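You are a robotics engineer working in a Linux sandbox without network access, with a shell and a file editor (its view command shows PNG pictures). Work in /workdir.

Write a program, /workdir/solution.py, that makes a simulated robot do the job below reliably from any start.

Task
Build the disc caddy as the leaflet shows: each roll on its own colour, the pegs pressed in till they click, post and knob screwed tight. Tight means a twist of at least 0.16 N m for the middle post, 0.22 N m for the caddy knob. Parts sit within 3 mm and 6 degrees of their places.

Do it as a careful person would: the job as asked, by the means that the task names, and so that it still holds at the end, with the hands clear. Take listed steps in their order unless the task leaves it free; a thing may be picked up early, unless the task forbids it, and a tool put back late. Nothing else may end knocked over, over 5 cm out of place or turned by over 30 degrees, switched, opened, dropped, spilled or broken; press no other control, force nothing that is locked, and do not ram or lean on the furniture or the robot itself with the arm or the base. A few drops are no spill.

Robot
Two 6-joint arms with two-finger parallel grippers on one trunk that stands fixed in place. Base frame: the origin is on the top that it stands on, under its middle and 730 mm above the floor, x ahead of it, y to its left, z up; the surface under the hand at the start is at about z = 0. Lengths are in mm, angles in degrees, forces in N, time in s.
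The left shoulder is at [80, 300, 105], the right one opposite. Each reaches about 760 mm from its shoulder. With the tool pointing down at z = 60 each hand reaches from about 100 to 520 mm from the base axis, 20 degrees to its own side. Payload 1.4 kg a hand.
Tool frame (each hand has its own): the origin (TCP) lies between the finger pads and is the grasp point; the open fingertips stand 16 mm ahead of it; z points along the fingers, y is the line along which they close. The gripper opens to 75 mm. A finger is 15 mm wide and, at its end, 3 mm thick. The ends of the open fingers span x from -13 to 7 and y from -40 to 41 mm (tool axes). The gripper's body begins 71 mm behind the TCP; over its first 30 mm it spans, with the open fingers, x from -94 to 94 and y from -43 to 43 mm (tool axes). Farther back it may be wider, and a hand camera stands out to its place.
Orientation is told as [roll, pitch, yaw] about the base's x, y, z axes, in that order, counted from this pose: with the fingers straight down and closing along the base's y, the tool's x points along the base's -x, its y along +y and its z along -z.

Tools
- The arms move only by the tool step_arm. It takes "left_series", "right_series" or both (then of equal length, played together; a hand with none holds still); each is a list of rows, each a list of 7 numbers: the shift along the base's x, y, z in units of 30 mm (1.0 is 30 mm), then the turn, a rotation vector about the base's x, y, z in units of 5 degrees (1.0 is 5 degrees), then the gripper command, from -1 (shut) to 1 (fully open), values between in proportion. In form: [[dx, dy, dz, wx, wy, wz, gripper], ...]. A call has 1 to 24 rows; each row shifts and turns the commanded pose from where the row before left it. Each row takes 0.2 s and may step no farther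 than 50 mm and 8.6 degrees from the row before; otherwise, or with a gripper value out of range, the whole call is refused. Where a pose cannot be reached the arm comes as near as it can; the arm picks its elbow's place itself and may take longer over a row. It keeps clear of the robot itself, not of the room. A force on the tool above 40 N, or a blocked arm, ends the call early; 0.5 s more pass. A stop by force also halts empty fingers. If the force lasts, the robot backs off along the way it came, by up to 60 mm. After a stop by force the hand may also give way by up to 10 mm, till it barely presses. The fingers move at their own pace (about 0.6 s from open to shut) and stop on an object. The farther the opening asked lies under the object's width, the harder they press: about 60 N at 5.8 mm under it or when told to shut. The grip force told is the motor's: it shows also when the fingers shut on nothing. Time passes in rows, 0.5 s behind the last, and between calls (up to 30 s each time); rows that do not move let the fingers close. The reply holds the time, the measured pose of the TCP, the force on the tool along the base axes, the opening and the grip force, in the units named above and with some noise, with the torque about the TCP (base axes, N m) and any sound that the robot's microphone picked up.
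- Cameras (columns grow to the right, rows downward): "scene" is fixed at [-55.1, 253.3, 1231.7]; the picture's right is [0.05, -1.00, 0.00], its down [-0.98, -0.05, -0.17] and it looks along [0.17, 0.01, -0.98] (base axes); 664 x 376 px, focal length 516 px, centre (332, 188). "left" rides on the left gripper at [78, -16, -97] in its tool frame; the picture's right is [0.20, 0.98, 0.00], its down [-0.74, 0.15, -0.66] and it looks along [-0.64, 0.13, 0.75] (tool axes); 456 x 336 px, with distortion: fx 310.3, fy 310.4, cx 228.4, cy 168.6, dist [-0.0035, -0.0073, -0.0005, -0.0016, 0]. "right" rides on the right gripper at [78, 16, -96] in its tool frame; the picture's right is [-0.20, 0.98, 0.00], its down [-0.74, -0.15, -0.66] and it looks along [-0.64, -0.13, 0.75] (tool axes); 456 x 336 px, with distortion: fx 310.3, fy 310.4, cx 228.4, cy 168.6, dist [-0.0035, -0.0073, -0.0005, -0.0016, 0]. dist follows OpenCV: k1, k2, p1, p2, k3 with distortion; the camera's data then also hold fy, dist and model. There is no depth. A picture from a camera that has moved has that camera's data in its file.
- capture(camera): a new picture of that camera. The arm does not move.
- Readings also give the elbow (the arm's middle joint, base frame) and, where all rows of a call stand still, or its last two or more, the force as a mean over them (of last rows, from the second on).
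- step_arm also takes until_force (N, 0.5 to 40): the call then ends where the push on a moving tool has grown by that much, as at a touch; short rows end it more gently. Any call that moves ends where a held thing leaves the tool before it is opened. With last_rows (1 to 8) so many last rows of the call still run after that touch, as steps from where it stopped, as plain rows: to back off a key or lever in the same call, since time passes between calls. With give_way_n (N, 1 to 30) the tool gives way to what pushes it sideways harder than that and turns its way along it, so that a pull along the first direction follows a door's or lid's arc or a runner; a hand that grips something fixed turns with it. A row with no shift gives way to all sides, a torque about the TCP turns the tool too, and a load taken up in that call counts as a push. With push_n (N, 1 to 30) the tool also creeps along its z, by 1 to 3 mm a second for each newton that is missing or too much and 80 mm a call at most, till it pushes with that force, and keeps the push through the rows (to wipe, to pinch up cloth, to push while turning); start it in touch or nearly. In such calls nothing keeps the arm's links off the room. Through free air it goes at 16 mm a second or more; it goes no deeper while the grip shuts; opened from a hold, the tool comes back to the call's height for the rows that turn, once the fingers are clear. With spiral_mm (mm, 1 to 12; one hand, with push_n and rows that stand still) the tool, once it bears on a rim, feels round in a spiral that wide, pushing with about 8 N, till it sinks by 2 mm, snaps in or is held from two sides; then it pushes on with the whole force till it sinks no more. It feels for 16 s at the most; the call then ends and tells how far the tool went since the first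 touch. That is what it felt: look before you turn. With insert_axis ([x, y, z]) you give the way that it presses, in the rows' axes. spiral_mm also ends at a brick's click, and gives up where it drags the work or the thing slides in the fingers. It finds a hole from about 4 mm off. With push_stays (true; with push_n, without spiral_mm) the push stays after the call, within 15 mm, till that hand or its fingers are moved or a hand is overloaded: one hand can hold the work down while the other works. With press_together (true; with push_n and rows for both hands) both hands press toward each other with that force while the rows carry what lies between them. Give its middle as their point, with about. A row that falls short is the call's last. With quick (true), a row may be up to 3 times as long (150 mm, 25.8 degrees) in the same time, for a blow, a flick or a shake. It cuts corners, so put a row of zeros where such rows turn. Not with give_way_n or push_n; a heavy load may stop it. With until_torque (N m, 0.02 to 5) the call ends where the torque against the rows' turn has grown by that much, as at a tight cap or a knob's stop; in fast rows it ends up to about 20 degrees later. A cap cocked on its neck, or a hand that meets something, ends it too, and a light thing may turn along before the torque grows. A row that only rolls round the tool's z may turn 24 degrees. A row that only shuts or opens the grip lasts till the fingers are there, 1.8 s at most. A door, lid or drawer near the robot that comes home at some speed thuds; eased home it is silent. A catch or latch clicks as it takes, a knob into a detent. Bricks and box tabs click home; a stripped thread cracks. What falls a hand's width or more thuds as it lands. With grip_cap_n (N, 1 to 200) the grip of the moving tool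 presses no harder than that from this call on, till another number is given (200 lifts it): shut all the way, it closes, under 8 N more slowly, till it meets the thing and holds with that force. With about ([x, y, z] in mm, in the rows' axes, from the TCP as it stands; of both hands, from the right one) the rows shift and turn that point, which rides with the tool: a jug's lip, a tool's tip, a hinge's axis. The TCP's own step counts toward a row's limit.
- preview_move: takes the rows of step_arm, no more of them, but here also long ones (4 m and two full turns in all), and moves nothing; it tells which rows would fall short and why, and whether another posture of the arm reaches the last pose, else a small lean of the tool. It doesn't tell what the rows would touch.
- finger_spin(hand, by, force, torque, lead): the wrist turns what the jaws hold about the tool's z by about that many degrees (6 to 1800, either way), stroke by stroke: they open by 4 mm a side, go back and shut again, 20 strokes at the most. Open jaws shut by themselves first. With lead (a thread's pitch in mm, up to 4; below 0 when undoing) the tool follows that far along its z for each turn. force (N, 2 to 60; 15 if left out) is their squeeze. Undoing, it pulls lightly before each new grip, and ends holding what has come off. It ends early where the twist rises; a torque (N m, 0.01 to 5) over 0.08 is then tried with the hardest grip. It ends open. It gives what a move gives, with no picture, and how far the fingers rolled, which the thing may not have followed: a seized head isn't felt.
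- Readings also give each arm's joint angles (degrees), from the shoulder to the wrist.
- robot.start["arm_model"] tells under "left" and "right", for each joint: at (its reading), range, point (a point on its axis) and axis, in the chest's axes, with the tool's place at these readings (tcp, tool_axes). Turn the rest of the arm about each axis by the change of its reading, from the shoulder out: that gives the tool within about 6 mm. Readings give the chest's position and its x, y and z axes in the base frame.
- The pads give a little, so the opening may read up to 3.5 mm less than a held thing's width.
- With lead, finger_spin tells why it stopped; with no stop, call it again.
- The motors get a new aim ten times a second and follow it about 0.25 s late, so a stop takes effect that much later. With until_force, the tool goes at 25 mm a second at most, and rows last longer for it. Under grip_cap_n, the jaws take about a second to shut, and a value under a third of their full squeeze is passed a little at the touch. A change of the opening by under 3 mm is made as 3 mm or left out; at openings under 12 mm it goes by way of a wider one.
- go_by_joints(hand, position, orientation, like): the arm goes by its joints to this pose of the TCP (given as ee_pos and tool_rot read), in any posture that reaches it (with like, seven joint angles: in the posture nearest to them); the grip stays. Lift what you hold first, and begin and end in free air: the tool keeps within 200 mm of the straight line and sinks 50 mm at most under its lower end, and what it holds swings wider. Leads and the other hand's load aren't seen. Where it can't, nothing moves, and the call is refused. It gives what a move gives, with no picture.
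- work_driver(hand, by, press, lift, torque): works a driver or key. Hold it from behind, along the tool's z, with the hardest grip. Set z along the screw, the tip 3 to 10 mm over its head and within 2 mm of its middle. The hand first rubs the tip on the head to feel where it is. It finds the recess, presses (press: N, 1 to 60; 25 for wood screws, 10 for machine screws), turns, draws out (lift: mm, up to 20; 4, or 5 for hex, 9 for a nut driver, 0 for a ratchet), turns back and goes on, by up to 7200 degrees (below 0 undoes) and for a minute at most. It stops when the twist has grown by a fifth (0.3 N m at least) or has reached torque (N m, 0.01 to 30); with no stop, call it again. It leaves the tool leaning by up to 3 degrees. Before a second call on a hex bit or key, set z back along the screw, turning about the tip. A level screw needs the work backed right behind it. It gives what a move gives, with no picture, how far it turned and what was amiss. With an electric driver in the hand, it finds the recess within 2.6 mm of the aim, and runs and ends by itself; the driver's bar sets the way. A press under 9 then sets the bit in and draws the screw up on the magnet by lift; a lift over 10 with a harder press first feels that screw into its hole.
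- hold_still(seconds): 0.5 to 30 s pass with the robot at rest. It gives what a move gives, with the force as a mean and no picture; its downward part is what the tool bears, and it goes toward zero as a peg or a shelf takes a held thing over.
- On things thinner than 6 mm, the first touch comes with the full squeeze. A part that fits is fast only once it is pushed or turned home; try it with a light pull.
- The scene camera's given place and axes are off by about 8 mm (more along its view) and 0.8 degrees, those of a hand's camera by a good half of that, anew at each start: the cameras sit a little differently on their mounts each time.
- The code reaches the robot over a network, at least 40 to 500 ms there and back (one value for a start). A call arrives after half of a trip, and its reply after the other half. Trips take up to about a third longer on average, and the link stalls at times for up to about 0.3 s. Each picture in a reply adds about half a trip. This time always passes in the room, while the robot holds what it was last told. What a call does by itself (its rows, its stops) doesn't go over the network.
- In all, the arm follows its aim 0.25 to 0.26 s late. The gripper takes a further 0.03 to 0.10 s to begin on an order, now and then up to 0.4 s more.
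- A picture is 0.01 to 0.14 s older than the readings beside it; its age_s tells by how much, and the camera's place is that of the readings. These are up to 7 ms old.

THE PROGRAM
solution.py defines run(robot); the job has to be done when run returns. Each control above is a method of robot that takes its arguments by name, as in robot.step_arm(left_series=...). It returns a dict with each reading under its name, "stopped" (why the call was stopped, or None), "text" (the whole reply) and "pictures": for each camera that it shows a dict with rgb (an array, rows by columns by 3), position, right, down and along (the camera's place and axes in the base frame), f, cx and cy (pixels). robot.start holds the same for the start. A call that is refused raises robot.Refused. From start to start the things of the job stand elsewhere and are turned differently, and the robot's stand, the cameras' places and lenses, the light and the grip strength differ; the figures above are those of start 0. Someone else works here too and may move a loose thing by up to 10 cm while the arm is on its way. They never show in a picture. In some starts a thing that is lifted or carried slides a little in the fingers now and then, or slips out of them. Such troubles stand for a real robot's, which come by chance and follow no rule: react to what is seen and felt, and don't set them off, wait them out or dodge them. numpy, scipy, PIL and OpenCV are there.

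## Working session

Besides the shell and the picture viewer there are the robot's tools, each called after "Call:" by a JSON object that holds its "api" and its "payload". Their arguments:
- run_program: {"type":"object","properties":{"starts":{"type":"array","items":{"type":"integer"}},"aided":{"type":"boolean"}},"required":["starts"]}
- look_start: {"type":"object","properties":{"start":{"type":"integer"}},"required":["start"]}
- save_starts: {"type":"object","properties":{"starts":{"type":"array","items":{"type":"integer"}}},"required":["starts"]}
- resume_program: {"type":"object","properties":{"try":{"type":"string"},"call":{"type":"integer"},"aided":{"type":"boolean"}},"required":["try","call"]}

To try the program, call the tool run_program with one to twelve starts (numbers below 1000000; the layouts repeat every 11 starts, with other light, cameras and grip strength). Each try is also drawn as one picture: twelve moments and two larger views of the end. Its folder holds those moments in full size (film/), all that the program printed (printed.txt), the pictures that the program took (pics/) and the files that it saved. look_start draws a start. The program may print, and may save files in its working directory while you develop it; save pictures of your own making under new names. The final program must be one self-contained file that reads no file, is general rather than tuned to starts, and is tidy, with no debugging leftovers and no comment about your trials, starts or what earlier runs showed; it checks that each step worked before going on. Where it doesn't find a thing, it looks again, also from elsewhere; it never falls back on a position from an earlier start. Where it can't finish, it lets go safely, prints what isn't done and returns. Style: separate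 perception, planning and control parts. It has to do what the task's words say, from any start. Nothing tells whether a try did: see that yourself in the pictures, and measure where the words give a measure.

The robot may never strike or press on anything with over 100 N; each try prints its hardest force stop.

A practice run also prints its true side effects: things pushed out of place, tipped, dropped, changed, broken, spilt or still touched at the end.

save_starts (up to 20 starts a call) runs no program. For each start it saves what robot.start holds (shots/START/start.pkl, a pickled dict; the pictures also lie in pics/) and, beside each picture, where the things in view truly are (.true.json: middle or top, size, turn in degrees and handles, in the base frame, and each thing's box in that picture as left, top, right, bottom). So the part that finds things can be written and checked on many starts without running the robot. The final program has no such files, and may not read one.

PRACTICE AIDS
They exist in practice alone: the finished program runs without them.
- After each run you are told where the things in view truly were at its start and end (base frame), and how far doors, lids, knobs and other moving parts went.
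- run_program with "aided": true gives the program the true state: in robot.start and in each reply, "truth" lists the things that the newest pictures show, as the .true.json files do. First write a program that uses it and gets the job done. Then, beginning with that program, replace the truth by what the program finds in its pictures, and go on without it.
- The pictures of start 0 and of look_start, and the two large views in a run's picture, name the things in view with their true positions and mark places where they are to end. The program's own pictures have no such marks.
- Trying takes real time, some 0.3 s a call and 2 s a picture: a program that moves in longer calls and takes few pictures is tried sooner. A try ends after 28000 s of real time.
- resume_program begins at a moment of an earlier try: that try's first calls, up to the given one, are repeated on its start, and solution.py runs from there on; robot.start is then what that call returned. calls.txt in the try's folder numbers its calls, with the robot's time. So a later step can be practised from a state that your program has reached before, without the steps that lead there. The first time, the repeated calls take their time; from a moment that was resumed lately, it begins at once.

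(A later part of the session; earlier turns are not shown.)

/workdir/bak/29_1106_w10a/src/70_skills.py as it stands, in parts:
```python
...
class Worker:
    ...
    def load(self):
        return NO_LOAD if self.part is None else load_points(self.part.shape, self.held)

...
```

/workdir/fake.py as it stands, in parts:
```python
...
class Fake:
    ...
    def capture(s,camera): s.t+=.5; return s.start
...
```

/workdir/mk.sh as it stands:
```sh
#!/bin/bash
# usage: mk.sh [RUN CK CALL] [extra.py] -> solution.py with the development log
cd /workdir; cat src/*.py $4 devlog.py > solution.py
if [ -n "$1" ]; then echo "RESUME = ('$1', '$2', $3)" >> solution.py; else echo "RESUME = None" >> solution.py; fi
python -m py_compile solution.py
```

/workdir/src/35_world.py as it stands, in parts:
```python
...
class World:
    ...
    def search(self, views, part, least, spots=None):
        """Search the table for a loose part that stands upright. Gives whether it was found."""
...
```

```bash
cd /workdir && cat devlog.py | head -80; cat src/30_models* | sed -n 1,181p
```

```text
# ---- development log (not part of the final program)
import pickle as _pk, traceback as _tb, time as _time
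LOG = []
NOTES = open('notes.txt', 'w')
def note(*a):
    with np.printoptions(precision=2, suppress=True, linewidth=200):
        print(f'[{_Proxy.calls + _Proxy.base} p{_Proxy.pics} t{_Proxy.t:.0f}]', *a, file=NOTES, flush=True)
def peaks(scores, spots, apart, count):
    """The indices of the best spots that lie apart."""
    scores, found = scores.copy(), []
    while len(found) < count and scores.max() > 0:
        found.append(int(scores.argmax()))
        scores[np.linalg.norm(spots - spots[found[-1]], axis=1) < apart] = 0
    return found
class _Proxy:
    calls = 0; pics = 0; t = 0; base = 0
    def __init__(s, r): s._r = r
    def __getattr__(s, n):
        a = getattr(s._r, n)
        if not callable(a) or isinstance(a, type): return a
        def f(**k):
            _Proxy.calls += 1
            r = a(**k); _Proxy.t = r.get('time', _Proxy.t)
            if n == 'capture': _Proxy.pics += 1
            LOG.append(dict(kind=n, n=_Proxy.calls, pic=_Proxy.pics, args=k, r={x: y for x, y in r.items() if x != 'pictures'},
                            meta={c: {x: y for x, y in p.items() if x != 'rgb'} for c, p in (r.get('pictures') or {}).items()}))
            ex = [l for l in r.get('text', '').split('\n') if l and not l.startswith(('left_', 'right_', 'chest', 'time', 'left joints', 'right joints', 'stops so far'))]
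            if n != 'capture' and (ex or r.get('stopped')): note('  !', n, ex)
            return r
        return f
_look = Arm.look
def _logged_look(self):
    v = _look(self); v.index = _Proxy.pics
    LOG.append(dict(kind='view', pic=v.index, side=self.side, angles=v.angles, pose=v.pose.copy(), opening=self.opening, mount=self.model.mount, errors=self.model.errors))
    return v
Arm.look = _logged_look
_fit_pose = fit_pose
def fit_pose(view, shape, pose, *a, **k):
    f = _fit_pose(view, shape, pose, *a, **k)
    names = {id(x.shape): x.name for x in [POST, PEG, LID, COLLAR, KNOB, *ROLLS.values()]}; names[id(BASE_SHAPE)] = 'base'; names[id(RACK_SHAPE)] = 'rack'
    if hasattr(view, 'index'):
        name = names.get(id(shape), 'base' if shape.pieces[0] is BASE_SHAPE.pieces[0] else 'rack')
        LOG.append(dict(kind='fit', pic=view.index, name=name, cam=view.pose.copy(), prior=pose.copy(), pose=f.pose.copy(), support=f.support, count=f.count,
                        px=outline(view, shape, f.pose, a[1] if len(a) > 1 else k.get('others', ()), 4).pixels.astype(np.float16)))
    return f
_run = run
def run(robot):
    t0 = _time.time()
    try: _run(_Proxy(robot))
    except Exception:
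        note(_tb.format_exc()); print(_tb.format_exc()[-120:])
        import gc
        for o in gc.get_objects():
            if type(o) is Job: checkpoint(o, 'crash'); break
    finally:
        note('real', _time.time() - t0, 'cpu', _time.process_time())
        _pk.dump((robot.start, LOG), open('log.pkl', 'wb'))
def checkpoint(job, name, **extra):
    arms = [job.builder.arm, job.helper.arm]; robot = job.robot; readings = [a.reading for a in arms]; job.robot = None
    for a in arms: a.robot = None; a.reading = {k: v for k, v in a.reading.items() if k != 'pictures'}
    class P(_pk.Pickler):
        def persistent_id(s, o): return o.__name__ if isinstance(o, type) and globals().get(o.__name__) is o and o.__module__ == Job.__module__ else None
    with open(f'ck_{name}.pkl', 'wb') as f: P(f).dump((job, extra))
    job.robot = robot
    for a, d in zip(arms, readings): a.robot = robot; a.reading = d
    note('CHECKPOINT', name, 'call', _Proxy.calls + _Proxy.base)
def restore(robot, run, name):
    class U(_pk.Unpickler):
        def persistent_load(s, n): return globals()[n]
    job, extra = U(open(f'/workdir/runs/{run}/ck_{name}.pkl', 'rb')).load()
    kinds = {k.name: k for k in [POST, PEG, LID, COLLAR, KNOB, *ROLLS.values()]}
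    for p in job.world.parts: p.kind = kinds[p.kind.name]; p.shape = p.kind.shape
    job.world.base.shape = BASE_SHAPE; job.world.rack.shape = RACK_SHAPE; job.robot = robot
    job.world.room.__dict__.setdefault('berth', 12.0)
    for a in (job.builder.arm, job.helper.arm): a.robot = robot; a.reading = robot.start
    return job, extra
_Job = Job.__init__
def _job_init(s, robot):
# ======================================================================================
# The shapes of the hand and of the kit (origin at the foot of a thing, z up)
# ======================================================================================

# The robot's camera mast, the arms' feet and their plates, as cylinders (x, y, radius, top)
ROBOT_CYLINDERS = [(0, 0, 58, 70), (0, 0, 42, 150), (-35, 0, 45, 280), (-100, 0, 60, 900),
                   (60, 300, 52, 105), (60, -300, 52, 105), *((60, y, 42, 8) for y in (-365, -235, 235, 365))]
UPPER_ARM_RADIUS = 38.0
WRIST_MOTOR = np.array(list(itertools.product((0, 50, 100), (-33, 33), (-33, 35))), float)
FULL_OPENING = 75.0
PAD = np.array([-1.0, 0.0, 10.0])
# z, least x, greatest x, and the inner and outer face measured from half the opening
FINGER_LEVELS = [(16.2, -4.5, 6.4, 0.1, 2.9), (2.9, -16.6, 6.4, 0.1, 5.2), (-10.8, -29.3, 6.5, 1.0, 7.6),
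                 (-28.0, -45.2, 6.6, 2.1, 14.7), (-39.0, -54.0, 7.0, 3.0, 19.5), (-50.0, -73.0, 7.0, 4.0, 24.5),
                 (-56.5, -94.0, 7.0, 4.5, 25.5), (-68.0, -94.0, 7.0, 4.5, 25.5)]
# The ranges of x, y and z of the gripper's body, its camera and the wrist
HAND_BOXES = [((-94, 7), (-43, 43), (-101, -62.5)), ((68, 102), (-32, 32), (-122, -88)),
              ((-75, -13), (-31, 31), (-140, -101)), ((-13, 30), (-14, 14), (-145, -122)),
              ((30, 68), (-22, 22), (-130, -108)), ((-76, -12), (-32, 32), (-195, -140))]


def finger_sections(opening):
    """The fingers as 2 x 2 x 2 arrays of corners, tips first."""
    return [np.array([[[(x, side * (opening / 2 + y), level[0]) for y in level[3:]] for x in level[1:3]]
                      for level in pair])
            for pair in zip(FINGER_LEVELS, FINGER_LEVELS[1:]) for side in (-1, 1)]


def hand_sections(opening, boxes=HAND_BOXES):
    boxes = [np.array(list(itertools.product(*box)), float).reshape(2, 2, 2, 3) for box in boxes]
    return finger_sections(opening) + boxes


@functools.lru_cache
def hand_points(opening, spacing=20):
    """Points all over the surface of the hand."""
    points = []
    for corners in hand_sections(opening):
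        sizes = [np.linalg.norm(np.diff(corners, axis=axis), axis=-1).max() for axis in range(3)]
        blends = [np.linspace([1, 0], [0, 1], int(size / spacing) + 2) for size in sizes]
        grid = np.einsum("ai,bj,ck,ijkd->abcd", *blends, corners)
        skin = np.ones(grid.shape[:3], bool)
        skin[1:-1, 1:-1, 1:-1] = False
        points.append(grid[skin])
    return np.vstack(points)


def finger_shape(opening):
    """The outline of the dark fingers' ends, without their outer rear corners, which are cut away."""
    ends = [corners.reshape(8, 3)[[0, 2, 3, 4, 6, 7]] for corners in finger_sections(opening)[:6]]
    spans = [(3.5, 99), (-10, 2.3), (-27, -11.5)]
    return Shape([Piece(end, tuple(unit([1, 0.9, 0.7])), spans[k // 2]) for k, end in enumerate(ends)])


COLOURS = {"green": (80, 140, 95), "blue": (80, 120, 180), "pink": (190, 135, 140),
           "white": (190, 195, 205), "yellow": (190, 170, 60)}
TONES = {"green": (4.8, -0.36, 0.11), "blue": (4.85, -0.29, -0.4), "pink": (4.95, 0.25, 0.13),
         "white": (5.2, -0.03, -0.02), "yellow": (4.95, 0.1, 0.68),
         "walnut top": (4.1, 0.15, 0.19), "walnut side": (3.45, 0.29, 0.48),
         "brass top": (4.7, 0.19, 0.85), "brass side": (3.95, 0.38, 1.3), "bore": (3.2, 0.35, 0.7),
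         "band": (3.95, 0.26, 0.53), "beech": (4.35, 0.22, 0.45), "under the lid": (4.65, 0.07, 0.15),
         "hole": (3.45, 0.28, 0.56), "table": (4.54, 0.21, 0.445)}

BASE_TOP, SOCKET_TOP, STUD_TOP = 22.0, 34.9, 36.0
THREAD_LEAD = 1.25
POCKETS = {colour: polar(57.8, 72 * k) for k, colour in enumerate(COLOURS)}
SOCKETS = [polar(88.0, 72 * k + side * 15.92) for k in range(5) for side in (-1, 1)]
RACK_HOLES = [np.array([40.0 * k, 24.0 * side, 8.0]) for k in range(-2, 3) for side in (-1, 1)]


def base_shape():
    pieces = [turned_piece([(105.25, 0), (105.25, 21.15)], contrast=unit([1, 0.8, 0.4]), span=(18, 99))]
    from_brass = unit([-0.7, -0.7, 0.5])
    pieces.append(turned_piece([(3.45, BASE_TOP), (3.45, STUD_TOP)], contrast=from_brass))
    for colour, centre in POCKETS.items():
        to_wood = unit(np.subtract((60, 45, 45), COLOURS[colour]))
        pieces.append(turned_piece([(28.25, 26.2), (28.25, 26.65)], centre, contrast=to_wood))
    for centre in SOCKETS:
        pieces.append(turned_piece([(5.07, SOCKET_TOP)], centre, contrast=unit([1, 0.8, 0.1])))
        pieces.append(turned_piece([(6.75, BASE_TOP), (6.75, SOCKET_TOP)], centre, contrast=from_brass))
    sockets = [(x, y, 6.75, BASE_TOP, SOCKET_TOP) for x, y, _ in SOCKETS]
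    return Shape(pieces, [(0, 0, 104, 0, 20.5), *sockets], [(0, 0, 106, 0, 27)])


def base_probe(filled):
    """The colours round the base: its pockets, or the tops of the rolls that stand in them."""
    return Probe.of([pair for colour, centre in POCKETS.items() for pair in rim_pairs(
        *((25, 70) if colour in filled else (28, 26)), range(0, 360, 45), TONES[colour], 7, centre)])


BASE_SHAPE = base_shape()
BASE_EDGE = Probe.of(rim_pairs(105, 21, range(0, 360, 12), TONES["walnut top"], 7))
RACK_SHAPE = Shape([Piece(np.array([(x, y, 18.0) for x in (-100.2, 100.2) for y in (-42.1, 42.1)]))],
                   [(x, 0, 42, 0, 17) for x in (-58, -20, 20, 58)])
HOLE_SHAPE = Shape([Piece(np.array([(x, y, 10.0) for x in (-4.5, 4.5) for y in (-4.5, 4.5)]), unit([1, 0.8, 0.5]))])
HOLE_PROBE = Probe.of(rim_pairs(5, 10, range(0, 360, 60), TONES["hole"], 4.5))


@dataclass(eq=False)
class Kind:
    """What a sort of part looks like, how it is taken, and how far above its seat it meets the caddy.

    A part with a thread also has the height at which that catches, and the twist that makes it tight."""
    name: str
    shape: Shape
    probe: Probe
    grip_height: float
    grip_width: float
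    squeeze: float
    pitches: tuple
    entry: float
    catch: float = 0.0
    tight: float = 0.0

    @property
    def height(self):
        return self.shape.bulk[:, 4].max()

    @property
    def radius(self):
        return self.shape.bulk[:, 2].max()

    def resting(self, axis):
        """Its pose on the table at the origin, standing or else lying along a level axis."""
        return pose_of((1 - axis[2]) * (self.radius * UP - self.height / 3 * axis), frames_along(axis, (1, 1, 1)))


def roll_kind(colour):
    top, side = TONES[colour], np.subtract(TONES[colour], (0.6, 0, 0))
    shape = Shape([turned_piece([(25, 0), (25, 48)])] + [turned_piece([(25, z)]) for z in (17, 31, 48)],
                  [(0, 0, 25, 0, 48)])
    probe = Probe.of(side_pairs(25, (8, 39), side, 4) + rim_pairs(25, 48, range(60, 301, 30), top, 5)
                     + seam_pairs(25, 24, 39, TONES["band"]) + seam_pairs(25, 39, 24, side)
                     + seam_pairs(25, 9, 24, side))
    return Kind(colour + " roll", shape, probe, 39, 50, 20, (8, 0, 16, 24, 32, -8, 40, -16, -24), 13)


ROLLS = {colour: roll_kind(colour) for colour in COLOURS}
POST = Kind(
    "post",
    Shape([turned_piece([(13.8, 0.7), (13.8, 92.3)]), turned_piece([(13.8, 16.5)]),
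           turned_piece([(4, 92), (4, 142.2), (2.8, 143.7)])],
          [(0, 0, 13.8, 0, 92), (0, 0, 4, 92, 143)]),
    Probe.of(side_pairs(14, range(22, 90, 12), TONES["walnut side"], 4) + side_pairs(14, (7,), TONES["brass side"], 4)
             + seam_pairs(14, 7, 22, TONES["brass side"]) + seam_pairs(14, 22, 7, TONES["walnut side"])
             + side_pairs(4, (108, 124), TONES["brass side"], 4)),
    76, 28, 200, (0, 8, 16, 24, 32), 14, 6, 0.16)
PEG = Kind(
    "peg",
    Shape([turned_piece([(6, 10)] + [(6 * math.cos(a), 75 + 6 * math.sin(a)) for a in np.linspace(0, 1.5, 6)])],
          [(0, 0, 4.8, 0, 10), (0, 0, 6, 10, 76), (0, 0, 3, 76, 80)]),
    Probe.of(side_pairs(6, range(18, 76, 8), TONES["beech"], 2.5)
             + [((0, y, 78), (-5, 2 * y, 84), TONES["beech"]) for y in (-2, 0, 2)]),
    62, 12, 200, (0, 8, 16, 24, 32), 10)
LID = Kind(
    "lid",
    Shape([turned_piece([(103.1, 0), (103.1, 4)]), turned_piece([(19.7, 4.3), (19.7, 25.9)]),
           turned_piece([(19.7, 25.9)]), turned_piece([(4.5, 26)])], [(0, 0, 19.7, 4.3, 26)], [(0, 0, 104, 0, 4)]),
    Probe.of(rim_pairs(104, 4, range(0, 360, 24), TONES["under the lid"], 7)
             + rim_pairs(20, 26, range(90, 271, 30), TONES["beech"], 5)
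             + [(polar(30, a) + 4 * UP, polar(20, a) + 15 * UP, TONES["under the lid"]) for a in range(-60, 61, 20)]),
    16, 40, 200, (20, 24, 16, 28, 34, 8, 0), 52)
COLLAR = Kind(
    "collar",
    Shape([turned_piece([(12.6, 0), (12.6, 15.8)]), turned_piece([(5.2, 16)])], [(0, 0, 12.6, 0, 16)]),
    Probe.of(side_pairs(13, (4, 10), TONES["brass side"], 3)
             + rim_pairs(13, 16, range(90, 271, 45), TONES["brass top"], 4)
             + [(polar(13, a) + 6 * UP, polar(19, a), TONES["brass side"]) for a in (-40, 0, 40)]
             + [((0, 0, 16), (0, y, 16), TONES["bore"]) for y in (-9, 9)]),
    12, 25, 200, (20, 24, 16, 28, 34, 8, 0), 26)
KNOB = Kind(
    "knob",
    Shape([turned_piece([(12.2, 0), (12.2, 14)]),
           turned_piece([(14.6, 14), (17.7, 18), (18, 23), (17.4, 31.2), (12.5, 35.2), (5, 37)])],
          [(0, 0, 12.2, 0, 14), (0, 0, 14.6, 14, 34), (0, 0, 17.4, 18, 31), (0, 0, 8, 30, 36)]),
    Probe.of(side_pairs(18, (20, 26), TONES["walnut side"], 4) + side_pairs(12, (3,), TONES["walnut side"], 4)
             + [(polar(9, a) + 35 * UP, polar(24, a) + 32 * UP, TONES["walnut top"]) for a in range(100, 261, 40)]
             + [(polar(12, a) + 5 * UP, polar(19, a), TONES["walnut side"]) for a in (-40, 0, 40)]),
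    25, 36, 200, (20, 24, 16, 28, 34, 8, 0), 12, 8, 0.22)
```

```bash
cd /workdir && cat > solution.py <<'E'
import json
def run(robot):
    r = robot.capture(camera="left")
    print(r["left_ee_pos"], r["left_tool_rot"])
    for t in r["truth"]:
        s = json.dumps(t)
        if "peg" in s[:60] or "base" in s[:60]: print(s[:330])
    r = robot.capture(camera="scene")
    for t in r["truth"]:
        s = json.dumps(t)
        if "peg" in s[:60] or "base" in s[:60]: print(s[:330])
E
```

```text
(no output)
```

Call:
{"api": "resume_program", "payload": {"try": "069_start165", "call": 679, "aided": true}}

```text
start 165: the program crashed; ended at 1169 s after 1 calls; force stops 0; side effects: caddy peg is still touched; picture: runs/070_start165/film.png
truly, at the start (base frame, mm): caddy base middle [283.0, 427.0, 18.0], turned -92.0 degrees; disc roll middle [227.0, 147.0, 24.0], turned 96.0 degrees; disc roll middle [172.0, 244.0, 24.0], turned 96.0 degrees; disc roll middle [243.0, 248.0, 24.0], turned 85.0 degrees; disc roll middle [114.0, 126.0, 24.0], turned 86.0 degrees; disc roll middle [351.0, 251.0, 24.0], turned 100.0 degrees; caddy lid middle [321.0, 715.0, 13.0], turned 97.0 degrees; brass collar middle [365.0, 179.0, 8.0], turned 81.0 degrees; guide peg middle [72.0, 715.0, 48.0], turned 90.0 degrees; guide peg middle [72.0, 675.0, 48.0], turned 90.0 degrees; guide peg middle [72.0, 635.0, 48.0], turned 90.0 degrees; guide peg middle [72.0, 595.0, 48.0], turned 90.0 degrees; guide peg middle [72.0, 555.0, 48.0], turned 90.0 degrees; guide peg middle [120.0, 715.0, 48.0], turned 90.0 degrees; guide peg middle [120.0, 675.0, 48.0], turned 90.0 degrees; guide peg middle [120.0, 635.0, 48.0], turned 90.0 degrees
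truly, at the end (base frame, mm): caddy base middle [283.0, 427.0, 18.0], turned -92.0 degrees; disc roll middle [224.0, 428.0, 46.0], turned 126.0 degrees; disc roll middle [262.0, 373.0, 46.0], turned 104.0 degrees; disc roll middle [329.0, 391.0, 46.0], turned 105.0 degrees; disc roll middle [332.0, 459.0, 46.0], turned -156.0 degrees; disc roll middle [267.0, 482.0, 46.0], turned 176.0 degrees; caddy lid middle [321.0, 715.0, 13.0], turned 97.0 degrees; guide peg middle [334.0, 355.0, 64.0], turned -76.0 degrees; guide peg middle [231.0, 356.0, 64.0], turned 15.0 degrees; guide peg middle [199.0, 455.0, 64.0], turned 52.0 degrees; guide peg middle [282.0, 513.0, 75.0], turned 67.0 degrees; guide peg middle [73.0, 555.0, 48.0], turned 90.0 degrees; guide peg middle [367.0, 454.0, 64.0], turned -59.0 degrees; guide peg middle [276.0, 339.0, 64.0], turned 11.0 degrees; guide peg middle [197.0, 406.0, 65.0], turned 66.0 degrees; guide peg middle [121.0, 555.0, 48.0], turned 90.0 degrees
Traceback (most recent call last):
  File "solution.py", line 4, in run
    print(r["left_ee_pos"], r["left_tool_rot"])
          ~^^^^^^^^^^^^^^^
KeyError: 'left_ee_pos'
```

```bash
cd /workdir && cat > solution.py <<'E'
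import json
def run(robot):
    print(robot.start.get("left_ee_pos"), robot.start.get("left_tool_rot"))
    for cam in ("left", "scene"):
        r = robot.capture(camera=cam)
        for t in r["truth"]:
            s = json.dumps(t)
            if ("peg" in s[:60] and 480 < t["middle"][1] < 530) or "base" in s[:60]: print(s[:420])
E
```

```text
(no output)
```

Call:
{"api": "resume_program", "payload": {"try": "069_start165", "call": 675, "aided": true}}

```text
start 165: the program crashed; ended at 1163 s after 1 calls; force stops 0; side effects: caddy peg is still touched; picture: runs/071_start165/film.png
truly, at the start (base frame, mm): caddy base middle [283.0, 427.0, 18.0], turned -92.0 degrees; disc roll middle [227.0, 147.0, 24.0], turned 96.0 degrees; disc roll middle [172.0, 244.0, 24.0], turned 96.0 degrees; disc roll middle [243.0, 248.0, 24.0], turned 85.0 degrees; disc roll middle [114.0, 126.0, 24.0], turned 86.0 degrees; disc roll middle [351.0, 251.0, 24.0], turned 100.0 degrees; caddy lid middle [321.0, 715.0, 13.0], turned 97.0 degrees; brass collar middle [365.0, 179.0, 8.0], turned 81.0 degrees; guide peg middle [72.0, 715.0, 48.0], turned 90.0 degrees; guide peg middle [72.0, 675.0, 48.0], turned 90.0 degrees; guide peg middle [72.0, 635.0, 48.0], turned 90.0 degrees; guide peg middle [72.0, 595.0, 48.0], turned 90.0 degrees; guide peg middle [72.0, 555.0, 48.0], turned 90.0 degrees; guide peg middle [120.0, 715.0, 48.0], turned 90.0 degrees; guide peg middle [120.0, 675.0, 48.0], turned 90.0 degrees; guide peg middle [120.0, 635.0, 48.0], turned 90.0 degrees
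truly, at the end (base frame, mm): caddy base middle [283.0, 427.0, 18.0], turned -92.0 degrees; disc roll middle [224.0, 428.0, 46.0], turned 126.0 degrees; disc roll middle [262.0, 373.0, 46.0], turned 104.0 degrees; disc roll middle [329.0, 391.0, 46.0], turned 105.0 degrees; disc roll middle [332.0, 459.0, 46.0], turned -156.0 degrees; disc roll middle [267.0, 482.0, 46.0], turned 176.0 degrees; caddy lid middle [321.0, 715.0, 13.0], turned 97.0 degrees; guide peg middle [334.0, 355.0, 64.0], turned -76.0 degrees; guide peg middle [231.0, 356.0, 64.0], turned 15.0 degrees; guide peg middle [199.0, 455.0, 64.0], turned 52.0 degrees; guide peg middle [283.0, 513.0, 82.0], turned 67.0 degrees; guide peg middle [73.0, 555.0, 48.0], turned 90.0 degrees; guide peg middle [367.0, 454.0, 64.0], turned -59.0 degrees; guide peg middle [276.0, 339.0, 64.0], turned 11.0 degrees; guide peg middle [197.0, 406.0, 65.0], turned 66.0 degrees; guide peg middle [121.0, 555.0, 48.0], turned 90.0 degrees
[283.7, 512.4, 112.5] [1.9, 0.3, 65.7]
{"name": "caddy base", "centre": [283.0, 427.0, 18.0], "size": [212.0, 212.0, 36.0], "yaw": -92.0, "tilt": 0, "foot_top_z": [0.0, 36.0]}
Traceback (most recent call last):
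  File "solution.py", line 8, in run
    if ("peg" in s[:60] and 480 < t["middle"][1] < 530) or "base" in s[:60]: print(s[:420])
                                  ~^^^^^^^^^^
KeyError: 'middle'
```

Call:
{"api": "resume_program", "payload": {"try": "069_start165", "call": 676, "aided": true}}

```text
start 165: the program crashed; ended at 1165 s after 1 calls; force stops 0; side effects: caddy peg is still touched; picture: runs/072_start165/film.png
truly, at the start (base frame, mm): caddy base middle [283.0, 427.0, 18.0], turned -92.0 degrees; disc roll middle [227.0, 147.0, 24.0], turned 96.0 degrees; disc roll middle [172.0, 244.0, 24.0], turned 96.0 degrees; disc roll middle [243.0, 248.0, 24.0], turned 85.0 degrees; disc roll middle [114.0, 126.0, 24.0], turned 86.0 degrees; disc roll middle [351.0, 251.0, 24.0], turned 100.0 degrees; caddy lid middle [321.0, 715.0, 13.0], turned 97.0 degrees; brass collar middle [365.0, 179.0, 8.0], turned 81.0 degrees; guide peg middle [72.0, 715.0, 48.0], turned 90.0 degrees; guide peg middle [72.0, 675.0, 48.0], turned 90.0 degrees; guide peg middle [72.0, 635.0, 48.0], turned 90.0 degrees; guide peg middle [72.0, 595.0, 48.0], turned 90.0 degrees; guide peg middle [72.0, 555.0, 48.0], turned 90.0 degrees; guide peg middle [120.0, 715.0, 48.0], turned 90.0 degrees; guide peg middle [120.0, 675.0, 48.0], turned 90.0 degrees; guide peg middle [120.0, 635.0, 48.0], turned 90.0 degrees
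truly, at the end (base frame, mm): caddy base middle [283.0, 427.0, 18.0], turned -92.0 degrees; disc roll middle [224.0, 428.0, 46.0], turned 126.0 degrees; disc roll middle [262.0, 373.0, 46.0], turned 104.0 degrees; disc roll middle [329.0, 391.0, 46.0], turned 105.0 degrees; disc roll middle [332.0, 459.0, 46.0], turned -156.0 degrees; disc roll middle [267.0, 482.0, 46.0], turned 176.0 degrees; caddy lid middle [321.0, 715.0, 13.0], turned 97.0 degrees; guide peg middle [334.0, 355.0, 64.0], turned -76.0 degrees; guide peg middle [231.0, 356.0, 64.0], turned 15.0 degrees; guide peg middle [199.0, 455.0, 64.0], turned 52.0 degrees; guide peg middle [282.0, 513.0, 75.0], turned 67.0 degrees; guide peg middle [73.0, 555.0, 48.0], turned 90.0 degrees; guide peg middle [367.0, 454.0, 64.0], turned -59.0 degrees; guide peg middle [276.0, 339.0, 64.0], turned 11.0 degrees; guide peg middle [197.0, 406.0, 65.0], turned 66.0 degrees; guide peg middle [121.0, 555.0, 48.0], turned 90.0 degrees
[283.9, 512.4, 105.2] [1.9, 0.1, 65.6]
{"name": "caddy base", "centre": [283.0, 427.0, 18.0], "size": [212.0, 212.0, 36.0], "yaw": -92.0, "tilt": 0, "foot_top_z": [0.0, 36.0]}
Traceback (most recent call last):
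  File "solution.py", line 8, in run
    if ("peg" in s[:60] and 480 < t["middle"][1] < 530) or "base" in s[:60]: print(s[:420])
                                  ~^^^^^^^^^^
KeyError: 'middle'
```

```bash
cd /workdir && ./mk.sh && ls runs | sed 's/_start.*//' | uniq -c | tail -22 | tr '\n' ' '; cat > /tmp/pegstat.py <<'E'
import glob,re,sys,numpy as np
np.set_printoptions(precision=2,suppress=True,linewidth=170)
def vec(s): return np.array(s.replace('[',' ').replace(']',' ').split(),float)
rec=[]
for f in sorted(glob.glob('/workdir/runs/0*/notes.txt')):
    n=int(f.split('/')[-2][:3])
    if n<int(sys.argv[1]): continue
    cur=None
    for l in open(f):
        m=re.match(r'\[(\d+) p(\d+) t\d+\] (.*)',l)
        if not m: continue
        t=m[3]
        if t.startswith('====='):
            cur=dict(run=f.split('/')[-2],call=int(m[1]),base=[],ev=[],rims=0,tw=None,tr=[]) if 'peg' in t else None
            if cur: rec.append(cur)
        elif cur is None: continue
        elif t.startswith('bring peg'): cur['tw']=int(t.split()[-1])
        elif t.startswith('base ['):
            a=re.match(r'base (\[.*\]) (\S+) (\d+)',t); cur['base'].append((vec(a[1]),float(a[2]),int(a[3]),int(m[2])))
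        elif t.startswith('rim'): cur['rims']+=1; cur['ev'].append(('rim',vec(t[4:])))
        elif t.startswith('down 3'): cur['ev'].append(('down',vec(re.search(r'\[.*?\]',t)[0])))
        elif t.startswith('pressed'): cur['ev'].append(('click' if 'True' in t else 'pressed',vec(re.search(r'\[.*?\]',t)[0])))
        elif t.startswith('TROUBLE'): cur['tr'].append(t)
import pickle; pickle.dump(rec,open('/tmp/pegrec.pkl','wb'))
ok=[r for r in rec if r['base'] and r['ev']]
print(len(ok))
for lo,hi in ((0,300),(300,450),(450,600),(600,800),(800,1000),(1000,5000)):
    s=[r for r in ok if lo<=r['base'][-1][2]<hi and r['ev'][-1][0]=='click']
    if not s: continue
    c=np.array([r['ev'][-1][1] for r in s])
    print(lo,hi,len(s),'rim',sum(r['rims']>0 for r in s),'click z mean/sd/min/max',c[:,2].mean().round(2),c[:,2].std().round(2),c[:,2].min(),c[:,2].max(),'lat',np.percentile(np.hypot(c[:,0],c[:,1]),[50,95,99,100]))
print('long ones')
for r in ok:
    k=[e[0] for e in r['ev']]
    last=len(k)-1-k[::-1].index('down') if 'down' in k else 0
    if len(k)-last>3 or r['tr'] or k[-1]!='click': print(r['run'],r['call'],r['base'][-1][2],[(e[0][0],*e[1].round(1).tolist()) for e in r['ev'][last:]],r['tr'][:1])
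E
python3 /tmp/pegstat.py 50
```

```text
      1 051       1 052       1 053       1 054       1 055       1 056       1 057       1 058      12 059      12 060      12 061      12 062      12 063      12 064       1 065       1 066       4 067       2 068      12 069       1 070       1 071       1 072 718
0 300 4 rim 0 click z mean/sd/min/max -2.75 1.54 -5.02 -1.0 lat [0.66 2.57 2.82 2.88]
300 450 91 rim 14 click z mean/sd/min/max -2.7 1.45 -5.52 2.19 lat [1.54 2.89 3.22 3.25]
450 600 133 rim 16 click z mean/sd/min/max -2.7 1.38 -7.42 0.51 lat [1.26 2.91 3.54 4.19]
600 800 202 rim 28 click z mean/sd/min/max -2.1 1.25 -5.3 2.45 lat [1.2  2.5  2.99 3.32]
800 1000 250 rim 21 click z mean/sd/min/max -1.98 1.19 -5.33 3.89 lat [1.31 3.21 4.89 5.4 ]
1000 5000 37 rim 3 click z mean/sd/min/max -1.6 1.1 -6.13 -0.2 lat [1.4  2.6  2.63 2.64]
long ones
061_start108 394 950 [('d', -0.2, -0.0, 7.9), ('p', -1.9, 2.2, 2.6), ('c', -3.6, 4.0, -5.3)] ['TROUBLE the peg did not click']
062_start128 513 894 [('d', 1.1, -0.1, 6.9), ('p', -1.3, 0.7, 3.8), ('c', -4.1, 2.5, -3.8)] ['TROUBLE the peg did not click']
069_start165 656 454 [('d', 0.0, -0.1, 6.6), ('p', 0.1, 0.4, 5.4), ('p', 3.0, 3.4, 0.4), ('p', 2.4, 3.2, -30.8), ('p', 3.1, 1.7, -22.5)] ['TROUBLE the peg did not click']
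```

```bash
cd /workdir && cat > /tmp/pegstat2.py <<'E'
import pickle,numpy as np
np.set_printoptions(precision=2,suppress=True,linewidth=170)
rec=pickle.load(open('/tmp/pegrec.pkl','rb'))
H=[];R=[]
for r in rec:
    if int(r['run'][:3])<59: continue
    segs=[]
    for k,v in r['ev']:
        if k=='down': segs.append([(k,v)])
        elif segs: segs[-1].append((k,v))
    for s in segs:
        (H if s[-1][0]=='click' else R).append((r,s))
print(len(H),len(R))
d=np.array([s[0][1][2] for r,s in H]); p=np.array([s[1][1][2] for r,s in H if s[1][0]=='pressed']); 
print('hole down',np.percentile(d,[0,1,5,25,50,75,95,99,100])); print('hole light',len(p),np.percentile(p,[0,1,5,25,50,75,95,99,100]))
mv=np.array([s[0][1][2]-s[1][1][2] for r,s in H if s[1][0]=='pressed']);print('hole moved',np.percentile(mv,[0,1,5,25,50,75,95,99,100]))
print('number of presses',np.bincount([len(s)-1 for r,s in H]))
print('hole with light >4.5')
for r,s in H:
    if s[1][0]=='pressed' and s[1][1][2]>4.6: print(r['run'],r['call'],r['base'][-1][2],[(k[0],*v.round(1).tolist()) for k,v in s])
d=np.array([s[0][1][2] for r,s in R]); print('rim down',np.percentile(d,[0,1,5,25,50,75,95,99,100]))
print('rim with press')
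for r,s in sorted(R,key=lambda x:x[1][0][1][2]):
    if s[1][0]=='pressed': print(r['run'],r['call'],r['base'][-1][2],[(k[0],*v.round(1).tolist()) for k,v in s if k!='rim'], 'final', r['ev'][-1][1])
E
python3 /tmp/pegstat2.py
```

```text
717 105
hole down [ 3.98  4.45  5.03  5.98  6.52  7.14  8.24  9.16 10.33]
hole light 621 [-1.94 -0.41  0.55  2.16  3.04  3.87  4.81  5.49  6.02]
hole moved [1.63 2.09 2.42 3.03 3.67 4.36 5.57 6.68 7.15]
number of presses [  0  96 621]
hole with light >4.5
059_start79 495 1015 [('d', 0.7, -0.2, 7.5), ('p', 0.5, 1.4, 4.6), ('c', 0.2, 2.1, -1.0)]
059_start85 416 821 [('d', 0.7, 0.9, 7.6), ('p', 1.6, 0.6, 4.8), ('c', 1.4, 0.8, -1.6)]
059_start86 669 870 [('d', 0.6, -0.5, 7.0), ('p', 1.7, 0.1, 5.1), ('c', 1.8, 1.0, -0.6)]
059_start87 524 834 [('d', 0.1, -0.8, 7.8), ('p', -1.1, -1.2, 5.0), ('c', -2.3, -0.5, -2.6)]
059_start88 643 822 [('d', -0.6, 0.2, 7.8), ('p', -0.4, -0.1, 5.1), ('c', -0.2, 0.0, -0.5)]
059_start89 547 988 [('d', 0.6, -1.0, 7.6), ('p', -0.0, -1.6, 5.5), ('c', -1.1, -1.8, -1.0)]
059_start94 466 458 [('d', 1.5, -0.9, 8.3), ('p', 1.5, -2.0, 5.0), ('c', 1.5, -2.4, -0.2)]
059_start94 805 698 [('d', 1.5, 0.7, 7.1), ('p', 1.9, 0.0, 4.7), ('c', 1.8, 0.4, -0.7)]
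060_start100 485 911 [('d', -0.7, -0.2, 7.1), ('p', -0.9, -0.7, 5.0), ('c', -0.7, -1.3, -0.7)]
060_start100 563 1100 [('d', 0.4, 0.8, 7.6), ('p', 0.2, 0.4, 5.2), ('c', -0.2, -0.3, -0.5)]
060_start102 462 757 [('d', 1.1, -0.2, 7.2), ('p', 0.8, -0.3, 4.6), ('c', 0.3, -0.2, -2.0)]
060_start103 554 850 [('d', -1.1, 0.4, 7.7), ('p', -1.2, 0.7, 5.2), ('c', -1.5, 1.8, -1.1)]
060_start105 775 435 [('d', 2.4, 0.5, 8.2), ('p', 2.6, 0.7, 5.1), ('c', 2.4, -0.1, -1.6)]
060_start95 592 1045 [('d', 0.6, 0.1, 7.9), ('p', 0.0, -0.5, 5.0), ('c', -0.3, -0.6, -0.9)]
061_start108 704 970 [('d', -0.6, -0.4, 8.0), ('p', -0.7, -0.3, 4.7), ('c', -0.8, -0.2, -1.2)]
061_start113 325 383 [('d', -0.8, 0.4, 8.8), ('p', -1.6, -0.5, 4.7), ('c', -2.2, -0.0, -2.4)]
061_start115 592 906 [('d', 0.2, -0.6, 7.7), ('p', -0.9, -0.9, 4.8), ('c', -1.4, -1.3, -0.4)]
061_start117 461 869 [('d', 0.2, -0.3, 7.8), ('p', -0.1, -0.2, 4.8), ('c', -0.5, 0.7, -1.7)]
061_start117 501 831 [('d', 0.1, -0.3, 8.3), ('p', 0.5, 1.0, 5.3), ('c', -0.1, 3.0, -1.8)]
061_start96 1828 884 [('d', 0.2, -1.0, 7.9), ('p', 0.1, -1.0, 5.3), ('c', 1.2, -0.1, -1.2)]
061_start96 1867 867 [('d', -0.5, -0.3, 7.4), ('p', -0.2, -0.4, 4.9), ('c', -0.6, -0.3, -1.1)]
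061_start96 1928 668 [('d', -0.1, -1.6, 8.0), ('p', 0.3, -1.7, 4.8), ('c', 0.4, -1.4, -1.4)]
062_start120 607 505 [('d', -0.9, -1.1, 9.3), ('p', -1.1, -0.8, 6.0), ('c', -0.4, -0.3, 0.3)]
062_start120 654 545 [('d', -0.2, -1.4, 8.3), ('p', 0.3, -0.9, 5.3), ('c', 0.6, -0.3, 0.5)]
062_start123 575 871 [('d', 0.8, -0.1, 7.6), ('p', 0.8, 1.5, 5.2), ('c', -0.2, 1.7, -1.8)]
062_start123 614 894 [('d', 0.2, 0.4, 7.7), ('p', -0.2, 0.7, 4.7), ('c', -0.3, 1.1, -1.6)]
062_start127 584 819 [('d', 1.7, 0.2, 7.1), ('p', 1.8, 1.0, 4.8), ('c', 1.6, 0.6, 0.3)]
062_start128 335 404 [('d', 1.1, -0.5, 9.1), ('p', 0.7, -0.1, 5.5), ('c', -0.0, -0.5, -0.8)]
062_start128 364 555 [('d', -0.1, -0.2, 9.0), ('p', 0.4, 0.7, 5.3), ('c', 0.1, 1.2, -2.2)]
062_start128 421 730 [('d', 0.3, 1.0, 8.1), ('p', 0.3, 0.7, 4.8), ('c', 0.3, 1.2, -1.7)]
062_start129 525 980 [('d', -0.1, 1.1, 7.1), ('p', 0.6, 1.0, 4.9), ('c', 1.4, 1.0, -1.0)]
063_start130 444 868 [('d', 0.7, -2.2, 9.8), ('p', 0.2, -1.4, 4.7), ('c', 0.1, -1.0, -1.6)]
063_start131 333 377 [('d', 1.4, -0.6, 8.9), ('p', 1.6, -0.8, 5.0), ('c', 0.8, -0.9, -1.6)]
063_start133 350 448 [('d', 0.5, 0.4, 9.0), ('p', 1.0, 0.0, 6.0), ('c', 0.9, -0.0, -0.3)]
063_start133 406 630 [('d', -0.0, -0.1, 7.3), ('p', 0.6, 0.4, 4.7), ('c', 1.3, 0.6, -1.4)]
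063_start136 591 1061 [('d', 0.6, -0.3, 8.1), ('p', 0.4, 0.0, 5.4), ('c', -0.3, 0.3, -0.3)]
063_start139 360 567 [('d', 0.2, -0.7, 7.9), ('p', 0.4, -0.1, 5.0), ('c', 0.1, 0.6, -2.6)]
063_start139 501 969 [('d', 0.1, -0.1, 7.9), ('p', 1.2, 1.6, 5.5), ('c', 0.9, 2.1, 0.2)]
063_start140 370 338 [('d', 1.9, -1.4, 8.7), ('p', 2.2, -1.1, 5.0), ('c', 3.2, -0.1, -2.0)]
063_start140 473 630 [('d', 1.5, 0.1, 8.6), ('p', 2.4, 0.5, 5.6), ('c', 2.7, 0.7, -0.4)]
069_start155 604 839 [('d', 0.2, -0.7, 7.7), ('p', 0.9, -0.9, 4.9), ('c', 0.7, -0.7, -1.4)]
069_start160 426 627 [('d', 0.2, -1.4, 7.5), ('p', -0.2, -1.8, 5.0), ('c', -0.4, -2.0, -1.1)]
069_start165 587 926 [('d', 1.7, 0.9, 7.3), ('p', 2.0, 0.8, 4.8), ('c', 2.0, 0.5, -0.6)]
069_start165 624 952 [('d', 1.2, 1.1, 7.2), ('p', 1.5, 1.5, 5.5), ('c', 1.4, 1.8, 1.2)]
rim down [ 1.8   2.56  6.76  9.31 10.01 10.74 12.18 13.07 13.44]
rim with press
062_start128 513 894 [('d', -1.7, -0.4, 1.8), ('p', -4.6, -3.0, -2.0), ('p', -2.6, -24.9, -13.8)] final [-4.12  2.52 -3.76]
062_start128 513 894 [('d', -0.4, -0.2, 2.5), ('p', -4.6, -2.1, -3.4), ('p', -9.2, -2.3, -11.1)] final [-4.12  2.52 -3.76]
062_start128 513 894 [('d', 0.9, 0.0, 3.7), ('p', 1.6, -3.1, -1.0), ('p', 4.0, -7.1, -5.4)] final [-4.12  2.52 -3.76]
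061_start108 394 950 [('d', -0.0, 0.0, 4.5), ('p', -4.6, 4.7, -0.1)] final [-3.63  4.   -5.29]
062_start128 513 894 [('d', -0.8, -0.1, 5.7), ('p', 0.2, 1.6, 2.0), ('p', 4.4, 5.5, -4.5)] final [-4.12  2.52 -3.76]
069_start165 656 454 [('d', 0.0, -0.1, 6.6), ('p', 0.1, 0.4, 5.4), ('p', 3.0, 3.4, 0.4), ('p', 2.4, 3.2, -30.8), ('p', 3.1, 1.7, -22.5)] final [  3.13   1.67 -22.54]
063_start132 447 448 [('d', 0.7, 0.7, 7.3), ('p', 0.6, 1.5, 6.3), ('p', 0.7, 1.9, 5.3)] final [ 1.61  2.78 -4.75]
069_start154 638 403 [('d', 1.5, 0.2, 7.9), ('p', 1.8, 0.8, 7.2)] final [ 0.13  2.29 -3.82]
059_start88 707 483 [('d', 1.1, 0.3, 8.3), ('p', 1.0, 0.4, 7.0)] final [ 1.58  1.78 -3.83]
059_start88 473 730 [('d', -0.8, 0.6, 8.3), ('p', -1.1, 0.9, 7.7)] final [ 1.46 -0.93 -3.18]
061_start117 501 831 [('d', -0.2, 0.4, 8.4), ('p', -0.3, 1.2, 5.7), ('p', -0.3, 2.9, 2.5)] final [-0.1   2.99 -1.83]
060_start103 688 604 [('d', 3.4, -1.4, 8.5), ('p', 4.9, -1.3, 7.4)] final [ 0.5   0.51 -2.63]
060_start95 341 406 [('d', -0.7, 1.1, 8.5), ('p', -1.6, 1.1, 7.6)] final [ 0.29 -0.73 -2.19]
060_start99 529 620 [('d', 1.5, -0.8, 8.5), ('p', 2.6, -0.9, 7.8)] final [ 1.19  1.08 -3.26]
059_start86 491 513 [('d', -0.2, -1.0, 8.8), ('p', -0.2, -0.4, 7.3)] final [-1.19  1.57 -1.31]
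060_start99 529 620 [('d', 0.2, -0.4, 9.0), ('p', 0.8, -0.1, 8.4)] final [ 1.19  1.08 -3.26]
061_start111 382 520 [('d', 2.1, -1.7, 9.1), ('p', 2.4, -1.5, 8.5)] final [ 0.9   0.06 -1.56]
061_start112 543 636 [('d', 1.6, -0.5, 9.1), ('p', 1.1, 0.1, 8.2)] final [-1.21  1.16 -2.64]
059_start93 536 1027 [('d', 1.3, -2.6, 9.1), ('p', -0.1, -3.7, 9.0)] final [-1.53 -0.27 -0.35]
062_start129 566 929 [('d', -0.3, -1.9, 9.2), ('p', 0.2, -2.0, 8.7)] final [ 1.38 -1.12 -2.34]
060_start99 529 620 [('d', -0.6, 0.4, 9.2), ('p', -0.4, 0.4, 8.2)] final [ 1.19  1.08 -3.26]
059_start89 413 622 [('d', 1.2, -0.8, 9.2), ('p', 2.3, -0.2, 8.7)] final [ 1.72  0.35 -1.96]
059_start92 481 837 [('d', 1.1, -1.7, 9.3), ('p', 1.5, -1.3, 9.0)] final [ 0.09  1.32 -1.99]
066_start142 381 608 [('d', -1.3, -1.0, 9.3), ('p', -0.5, 0.4, 8.1)] final [ 2.74  0.26 -2.7 ]
059_start89 413 622 [('d', -0.2, -0.0, 9.3), ('p', 0.8, 0.2, 8.7)] final [ 1.72  0.35 -1.96]
063_start130 665 450 [('d', -0.4, 0.5, 9.3), ('p', -0.4, 1.3, 7.8)] final [-1.77  1.27 -1.37]
063_start136 392 748 [('d', 1.9, -2.6, 9.3), ('p', 3.1, -2.2, 7.9)] final [ 0.61  1.12 -3.73]
059_start89 413 622 [('d', 0.3, -0.8, 9.3), ('p', 1.6, -0.3, 8.3)] final [ 1.72  0.35 -1.96]
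069_start164 372 644 [('d', 2.6, -2.2, 9.5), ('p', 2.7, -2.1, 8.4)] final [ 2.07 -0.32 -3.76]
061_start109 340 415 [('d', 0.7, -0.3, 9.5), ('p', 0.1, 0.3, 8.4)] final [ 1.47  1.25 -3.07]
061_start116 467 577 [('d', 0.2, 1.1, 9.5), ('p', 0.0, 1.0, 6.9)] final [ 2.05 -1.72 -1.26]
061_start110 470 674 [('d', -0.4, 1.2, 9.5), ('p', -0.3, 1.5, 8.8)] final [ 1.29 -0.04 -1.29]
069_start164 420 587 [('d', 2.3, -1.5, 9.6), ('p', 3.9, -1.5, 8.1)] final [ 0.27 -0.18 -3.03]
069_start158 552 797 [('d', 1.4, -1.2, 9.6), ('p', 2.1, 0.4, 9.2)] final [ 1.78  1.3  -2.48]
060_start105 429 628 [('d', 0.9, -1.6, 9.6), ('p', 1.0, -2.0, 9.2)] final [ 1.35 -0.53 -2.24]
060_start95 408 651 [('d', 1.6, -1.4, 9.6), ('p', 3.1, -1.6, 8.7)] final [-0.14  0.91 -2.82]
063_start141 367 762 [('d', 0.5, -0.8, 9.6), ('p', -0.6, -1.2, 8.3)] final [-1.15 -1.45 -2.18]
069_start159 474 908 [('d', -0.1, -2.1, 9.6), ('p', -0.8, -2.8, 9.7)] final [-1.78 -0.67 -1.28]
060_start104 612 912 [('d', 1.5, -1.2, 9.6), ('p', 2.5, -3.3, 9.7)] final [ 0.13 -0.53 -1.24]
069_start164 599 770 [('d', 2.0, -0.2, 9.6), ('p', 2.8, -0.3, 9.0)] final [ 0.17 -0.99 -2.82]
061_start116 646 821 [('d', 1.8, -1.3, 9.7), ('p', 1.7, -2.3, 9.5)] final [-0.61 -0.41 -2.39]
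061_start115 506 734 [('d', 1.2, -1.3, 9.7), ('p', 0.4, -1.9, 9.5)] final [-0.52 -0.34 -1.67]
063_start141 450 365 [('d', -0.6, -0.6, 9.8), ('p', -1.5, 0.9, 8.1)] final [-1.1   2.85 -2.75]
063_start139 630 656 [('d', 0.5, 0.2, 9.8), ('p', 0.1, -0.3, 9.5)] final [-0.09 -0.22 -1.23]
069_start163 487 402 [('d', -0.5, -1.8, 9.9), ('p', -0.5, -0.5, 8.4)] final [ 0.85  2.67 -3.24]
069_start165 427 447 [('d', 0.6, -1.1, 9.9), ('p', 1.1, -1.5, 8.6)] final [ 0.3   0.26 -0.57]
061_start115 745 599 [('d', 1.6, -1.7, 9.9), ('p', 1.8, -2.5, 9.6)] final [ 0.92 -2.11 -1.34]
063_start130 444 868 [('d', 0.7, -1.1, 9.9), ('p', 1.0, -1.5, 9.4)] final [ 0.1  -1.   -1.57]
063_start138 644 761 [('d', 2.0, -0.7, 10.0), ('p', 2.2, -1.6, 9.4)] final [ 0.87 -0.78 -1.13]
060_start103 597 984 [('d', 2.3, -2.2, 10.0), ('p', 3.4, -0.7, 9.4)] final [ 0.92  1.68 -1.68]
060_start103 454 801 [('d', 1.3, -1.4, 10.0), ('p', 1.7, -0.6, 9.0)] final [-0.69  0.14 -1.32]
069_start158 599 912 [('d', 1.9, -0.5, 10.0), ('p', 1.6, -0.4, 9.0)] final [-1.36  0.26 -1.  ]
060_start105 703 670 [('d', 2.8, -0.7, 10.0), ('p', 3.3, -1.9, 9.7)] final [ 0.31 -0.09 -1.49]
063_start130 494 821 [('d', 0.4, -2.1, 10.0), ('p', 0.8, 0.1, 9.5)] final [-0.98  2.08 -1.46]
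061_start114 691 472 [('d', 1.5, -1.3, 10.0), ('p', 1.6, -0.6, 8.4)] final [ 0.93  1.78 -1.26]
061_start114 400 577 [('d', 1.3, -2.0, 10.0), ('p', 2.4, -2.4, 8.1)] final [-0.39  0.16 -3.11]
059_start92 571 902 [('d', 0.9, -0.6, 10.1), ('p', 0.5, -0.7, 9.8)] final [-0.67  0.15 -1.69]
062_start128 421 730 [('d', 1.1, -1.4, 10.1), ('p', 1.8, -1.2, 9.5)] final [ 0.32  1.22 -1.71]
061_start114 400 577 [('d', 1.1, -0.8, 10.1), ('p', 1.2, 0.0, 8.3)] final [-0.39  0.16 -3.11]
063_start139 455 930 [('d', 1.5, -1.1, 10.2), ('p', 1.9, -0.9, 9.6)] final [ 0.36 -0.46 -2.  ]
059_start87 419 585 [('d', -0.5, 0.4, 10.2), ('p', -0.9, 1.2, 9.0)] final [ 1.19  0.63 -2.3 ]
060_start95 473 882 [('d', 0.4, -1.6, 10.2), ('p', 0.4, -1.6, 9.9)] final [-0.07 -0.84 -0.3 ]
061_start108 655 960 [('d', 1.0, -1.8, 10.2), ('p', 2.5, -2.4, 9.8)] final [ 0.82 -0.25 -1.42]
060_start104 479 846 [('d', 1.0, -1.6, 10.2), ('p', 0.6, -2.0, 10.0)] final [-1.41 -0.07 -1.46]
060_start103 454 801 [('d', 0.5, -1.3, 10.2), ('p', 0.8, -0.8, 8.8)] final [-0.69  0.14 -1.32]
063_start140 535 807 [('d', -0.3, -1.6, 10.2), ('p', 0.1, -1.8, 9.9)] final [ 0.88 -1.72 -1.01]
062_start127 498 790 [('d', 2.8, -1.6, 10.2), ('p', 3.6, -1.7, 10.0)] final [ 1.25 -0.87 -2.05]
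069_start156 339 345 [('d', 1.7, 0.0, 10.2), ('p', 1.1, -0.2, 8.3)] final [ 0.49  0.11 -3.58]
061_start115 465 520 [('d', 1.2, -1.7, 10.2), ('p', 0.9, -2.0, 9.7)] final [-0.32  1.24 -1.08]
059_start87 375 593 [('d', 0.4, -1.9, 10.3), ('p', 0.4, -2.0, 9.4)] final [ 0.64 -0.13 -1.92]
061_start115 665 1047 [('d', 1.0, -1.1, 10.4), ('p', 1.3, -2.0, 10.3)] final [ 0.65 -1.45 -0.92]
063_start140 473 630 [('d', 1.2, -1.8, 10.4), ('p', 2.4, -1.4, 10.4)] final [ 2.72  0.74 -0.45]
069_start155 604 839 [('d', 1.6, -1.7, 10.4), ('p', 1.8, -2.1, 10.2)] final [ 0.71 -0.74 -1.42]
060_start104 698 572 [('d', 1.5, -1.4, 10.5), ('p', 1.7, -2.1, 10.0)] final [-0.44 -1.06 -1.69]
062_start126 588 693 [('d', 0.3, -1.8, 10.5), ('p', -0.1, -2.6, 10.0)] final [-1.2  -1.38 -0.24]
```

```bash
cd /workdir && grep -n -B4 "steps farther" runs/069_start165/notes.txt | grep -v preview | cut -c1-260 | head -30; cat ed.py
```

```text
841-[945 p197 t1700] grip peg None 0
842-[945 p197 t1700] grip peg None 0
843-[945 p197 t1700] grip peg None 0
844-[945 p197 t1700] grip peg None 0
845:[946 p197 t1700] TROUBLE row 1 steps farther than a row can; nothing moved
846:[948 p197 t1705] TROUBLE row 1 steps farther than a row can; nothing moved
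def edit(p,*pairs):
    p='/workdir/src/'+p if not p.startswith('/') else p
    import glob; p=glob.glob(p+'*')[0]
    s=open(p).read()
    for a,b in pairs:
        assert s.count(a)==1,(p,a,s.count(a))
        s=s.replace(a,b)
    open(p,'w').write(s)
```

```bash
cd /workdir && sed -n '835,870p' runs/069_start165/notes.txt | cut -c1-300; grep -n "stopped on the way" -B6 runs/069_start165/notes.txt | cut -c1-400 | head -30; python3 - <<'E'
import pickle,numpy as np
s,L=pickle.load(open('/workdir/runs/069_start165/log.pkl','rb'))
for e in L:
    if e['kind']=='step_arm' and 940<=e['n']<=952:
        k=[x for x in e['args'] if x.endswith('series')][0]; r=e['r']; side=k.split('_')[0]
        print(e['n'],k,len(e['args'][k]),r[side+'_ee_pos'],r[side+'_tool_rot'],r[side+'_joint angles'],r['stopped'])
E
```

```text
[945 p197 t1700] grip peg None 0
[945 p197 t1700] grip peg None 0
[945 p197 t1700] grip peg None 0
[945 p197 t1700] grip peg None 0
[945 p197 t1700] grip peg None 0
[945 p197 t1700] grip peg None 0
[945 p197 t1700] grip peg None 0
[945 p197 t1700] grip peg None 0
[945 p197 t1700] grip peg None 0
[945 p197 t1700] grip peg None 0
[946 p197 t1700] TROUBLE row 1 steps farther than a row can; nothing moved
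[948 p197 t1705] TROUBLE row 1 steps farther than a row can; nothing moved
[948 p197 t1705] real 1437.2765159606934 cpu 155.741111143
787-[942 p197 t1685] grip peg None 0
788-[942 p197 t1685] grip peg None 0
789-[942 p197 t1685] grip peg None 0
790-[942 p197 t1685] grip peg None 0
791-[942 p197 t1685] grip peg None 0
792-[942 p197 t1685] grip peg None 0
793:[944 p197 t1698] TROUBLE stopped on the way: out of reach
941 right_series 4 [205.0, 164.3, 205.9] [0.0, -31.4, 72.6] [72.6, 35.6, 0.0, 41.2, 71.8, 90.0, 0.0] None
943 right_series 4 [204.7, 159.3, 246.8] [-0.3, -37.5, 72.6] [72.6, 31.0, 0.0, 41.1, 70.5, 90.3, 0.0] None
944 right_series 23 [119.5, -369.4, 274.9] [-5.0, -51.4, -41.1] [-47.9, -57.9, 0.0, 103.8, 82.5, 89.7, -4.3] None
945 right_series 2 [119.5, -367.7, 276.6] [-4.8, -52.0, -40.8] [-47.0, -58.3, 0.0, 103.6, 82.6, 89.9, -3.8] None
947 right_series 2 [119.6, -366.6, 277.4] [-4.5, -52.4, -40.7] [-46.9, -58.6, 0.0, 103.5, 82.6, 89.6, -3.8] None
```

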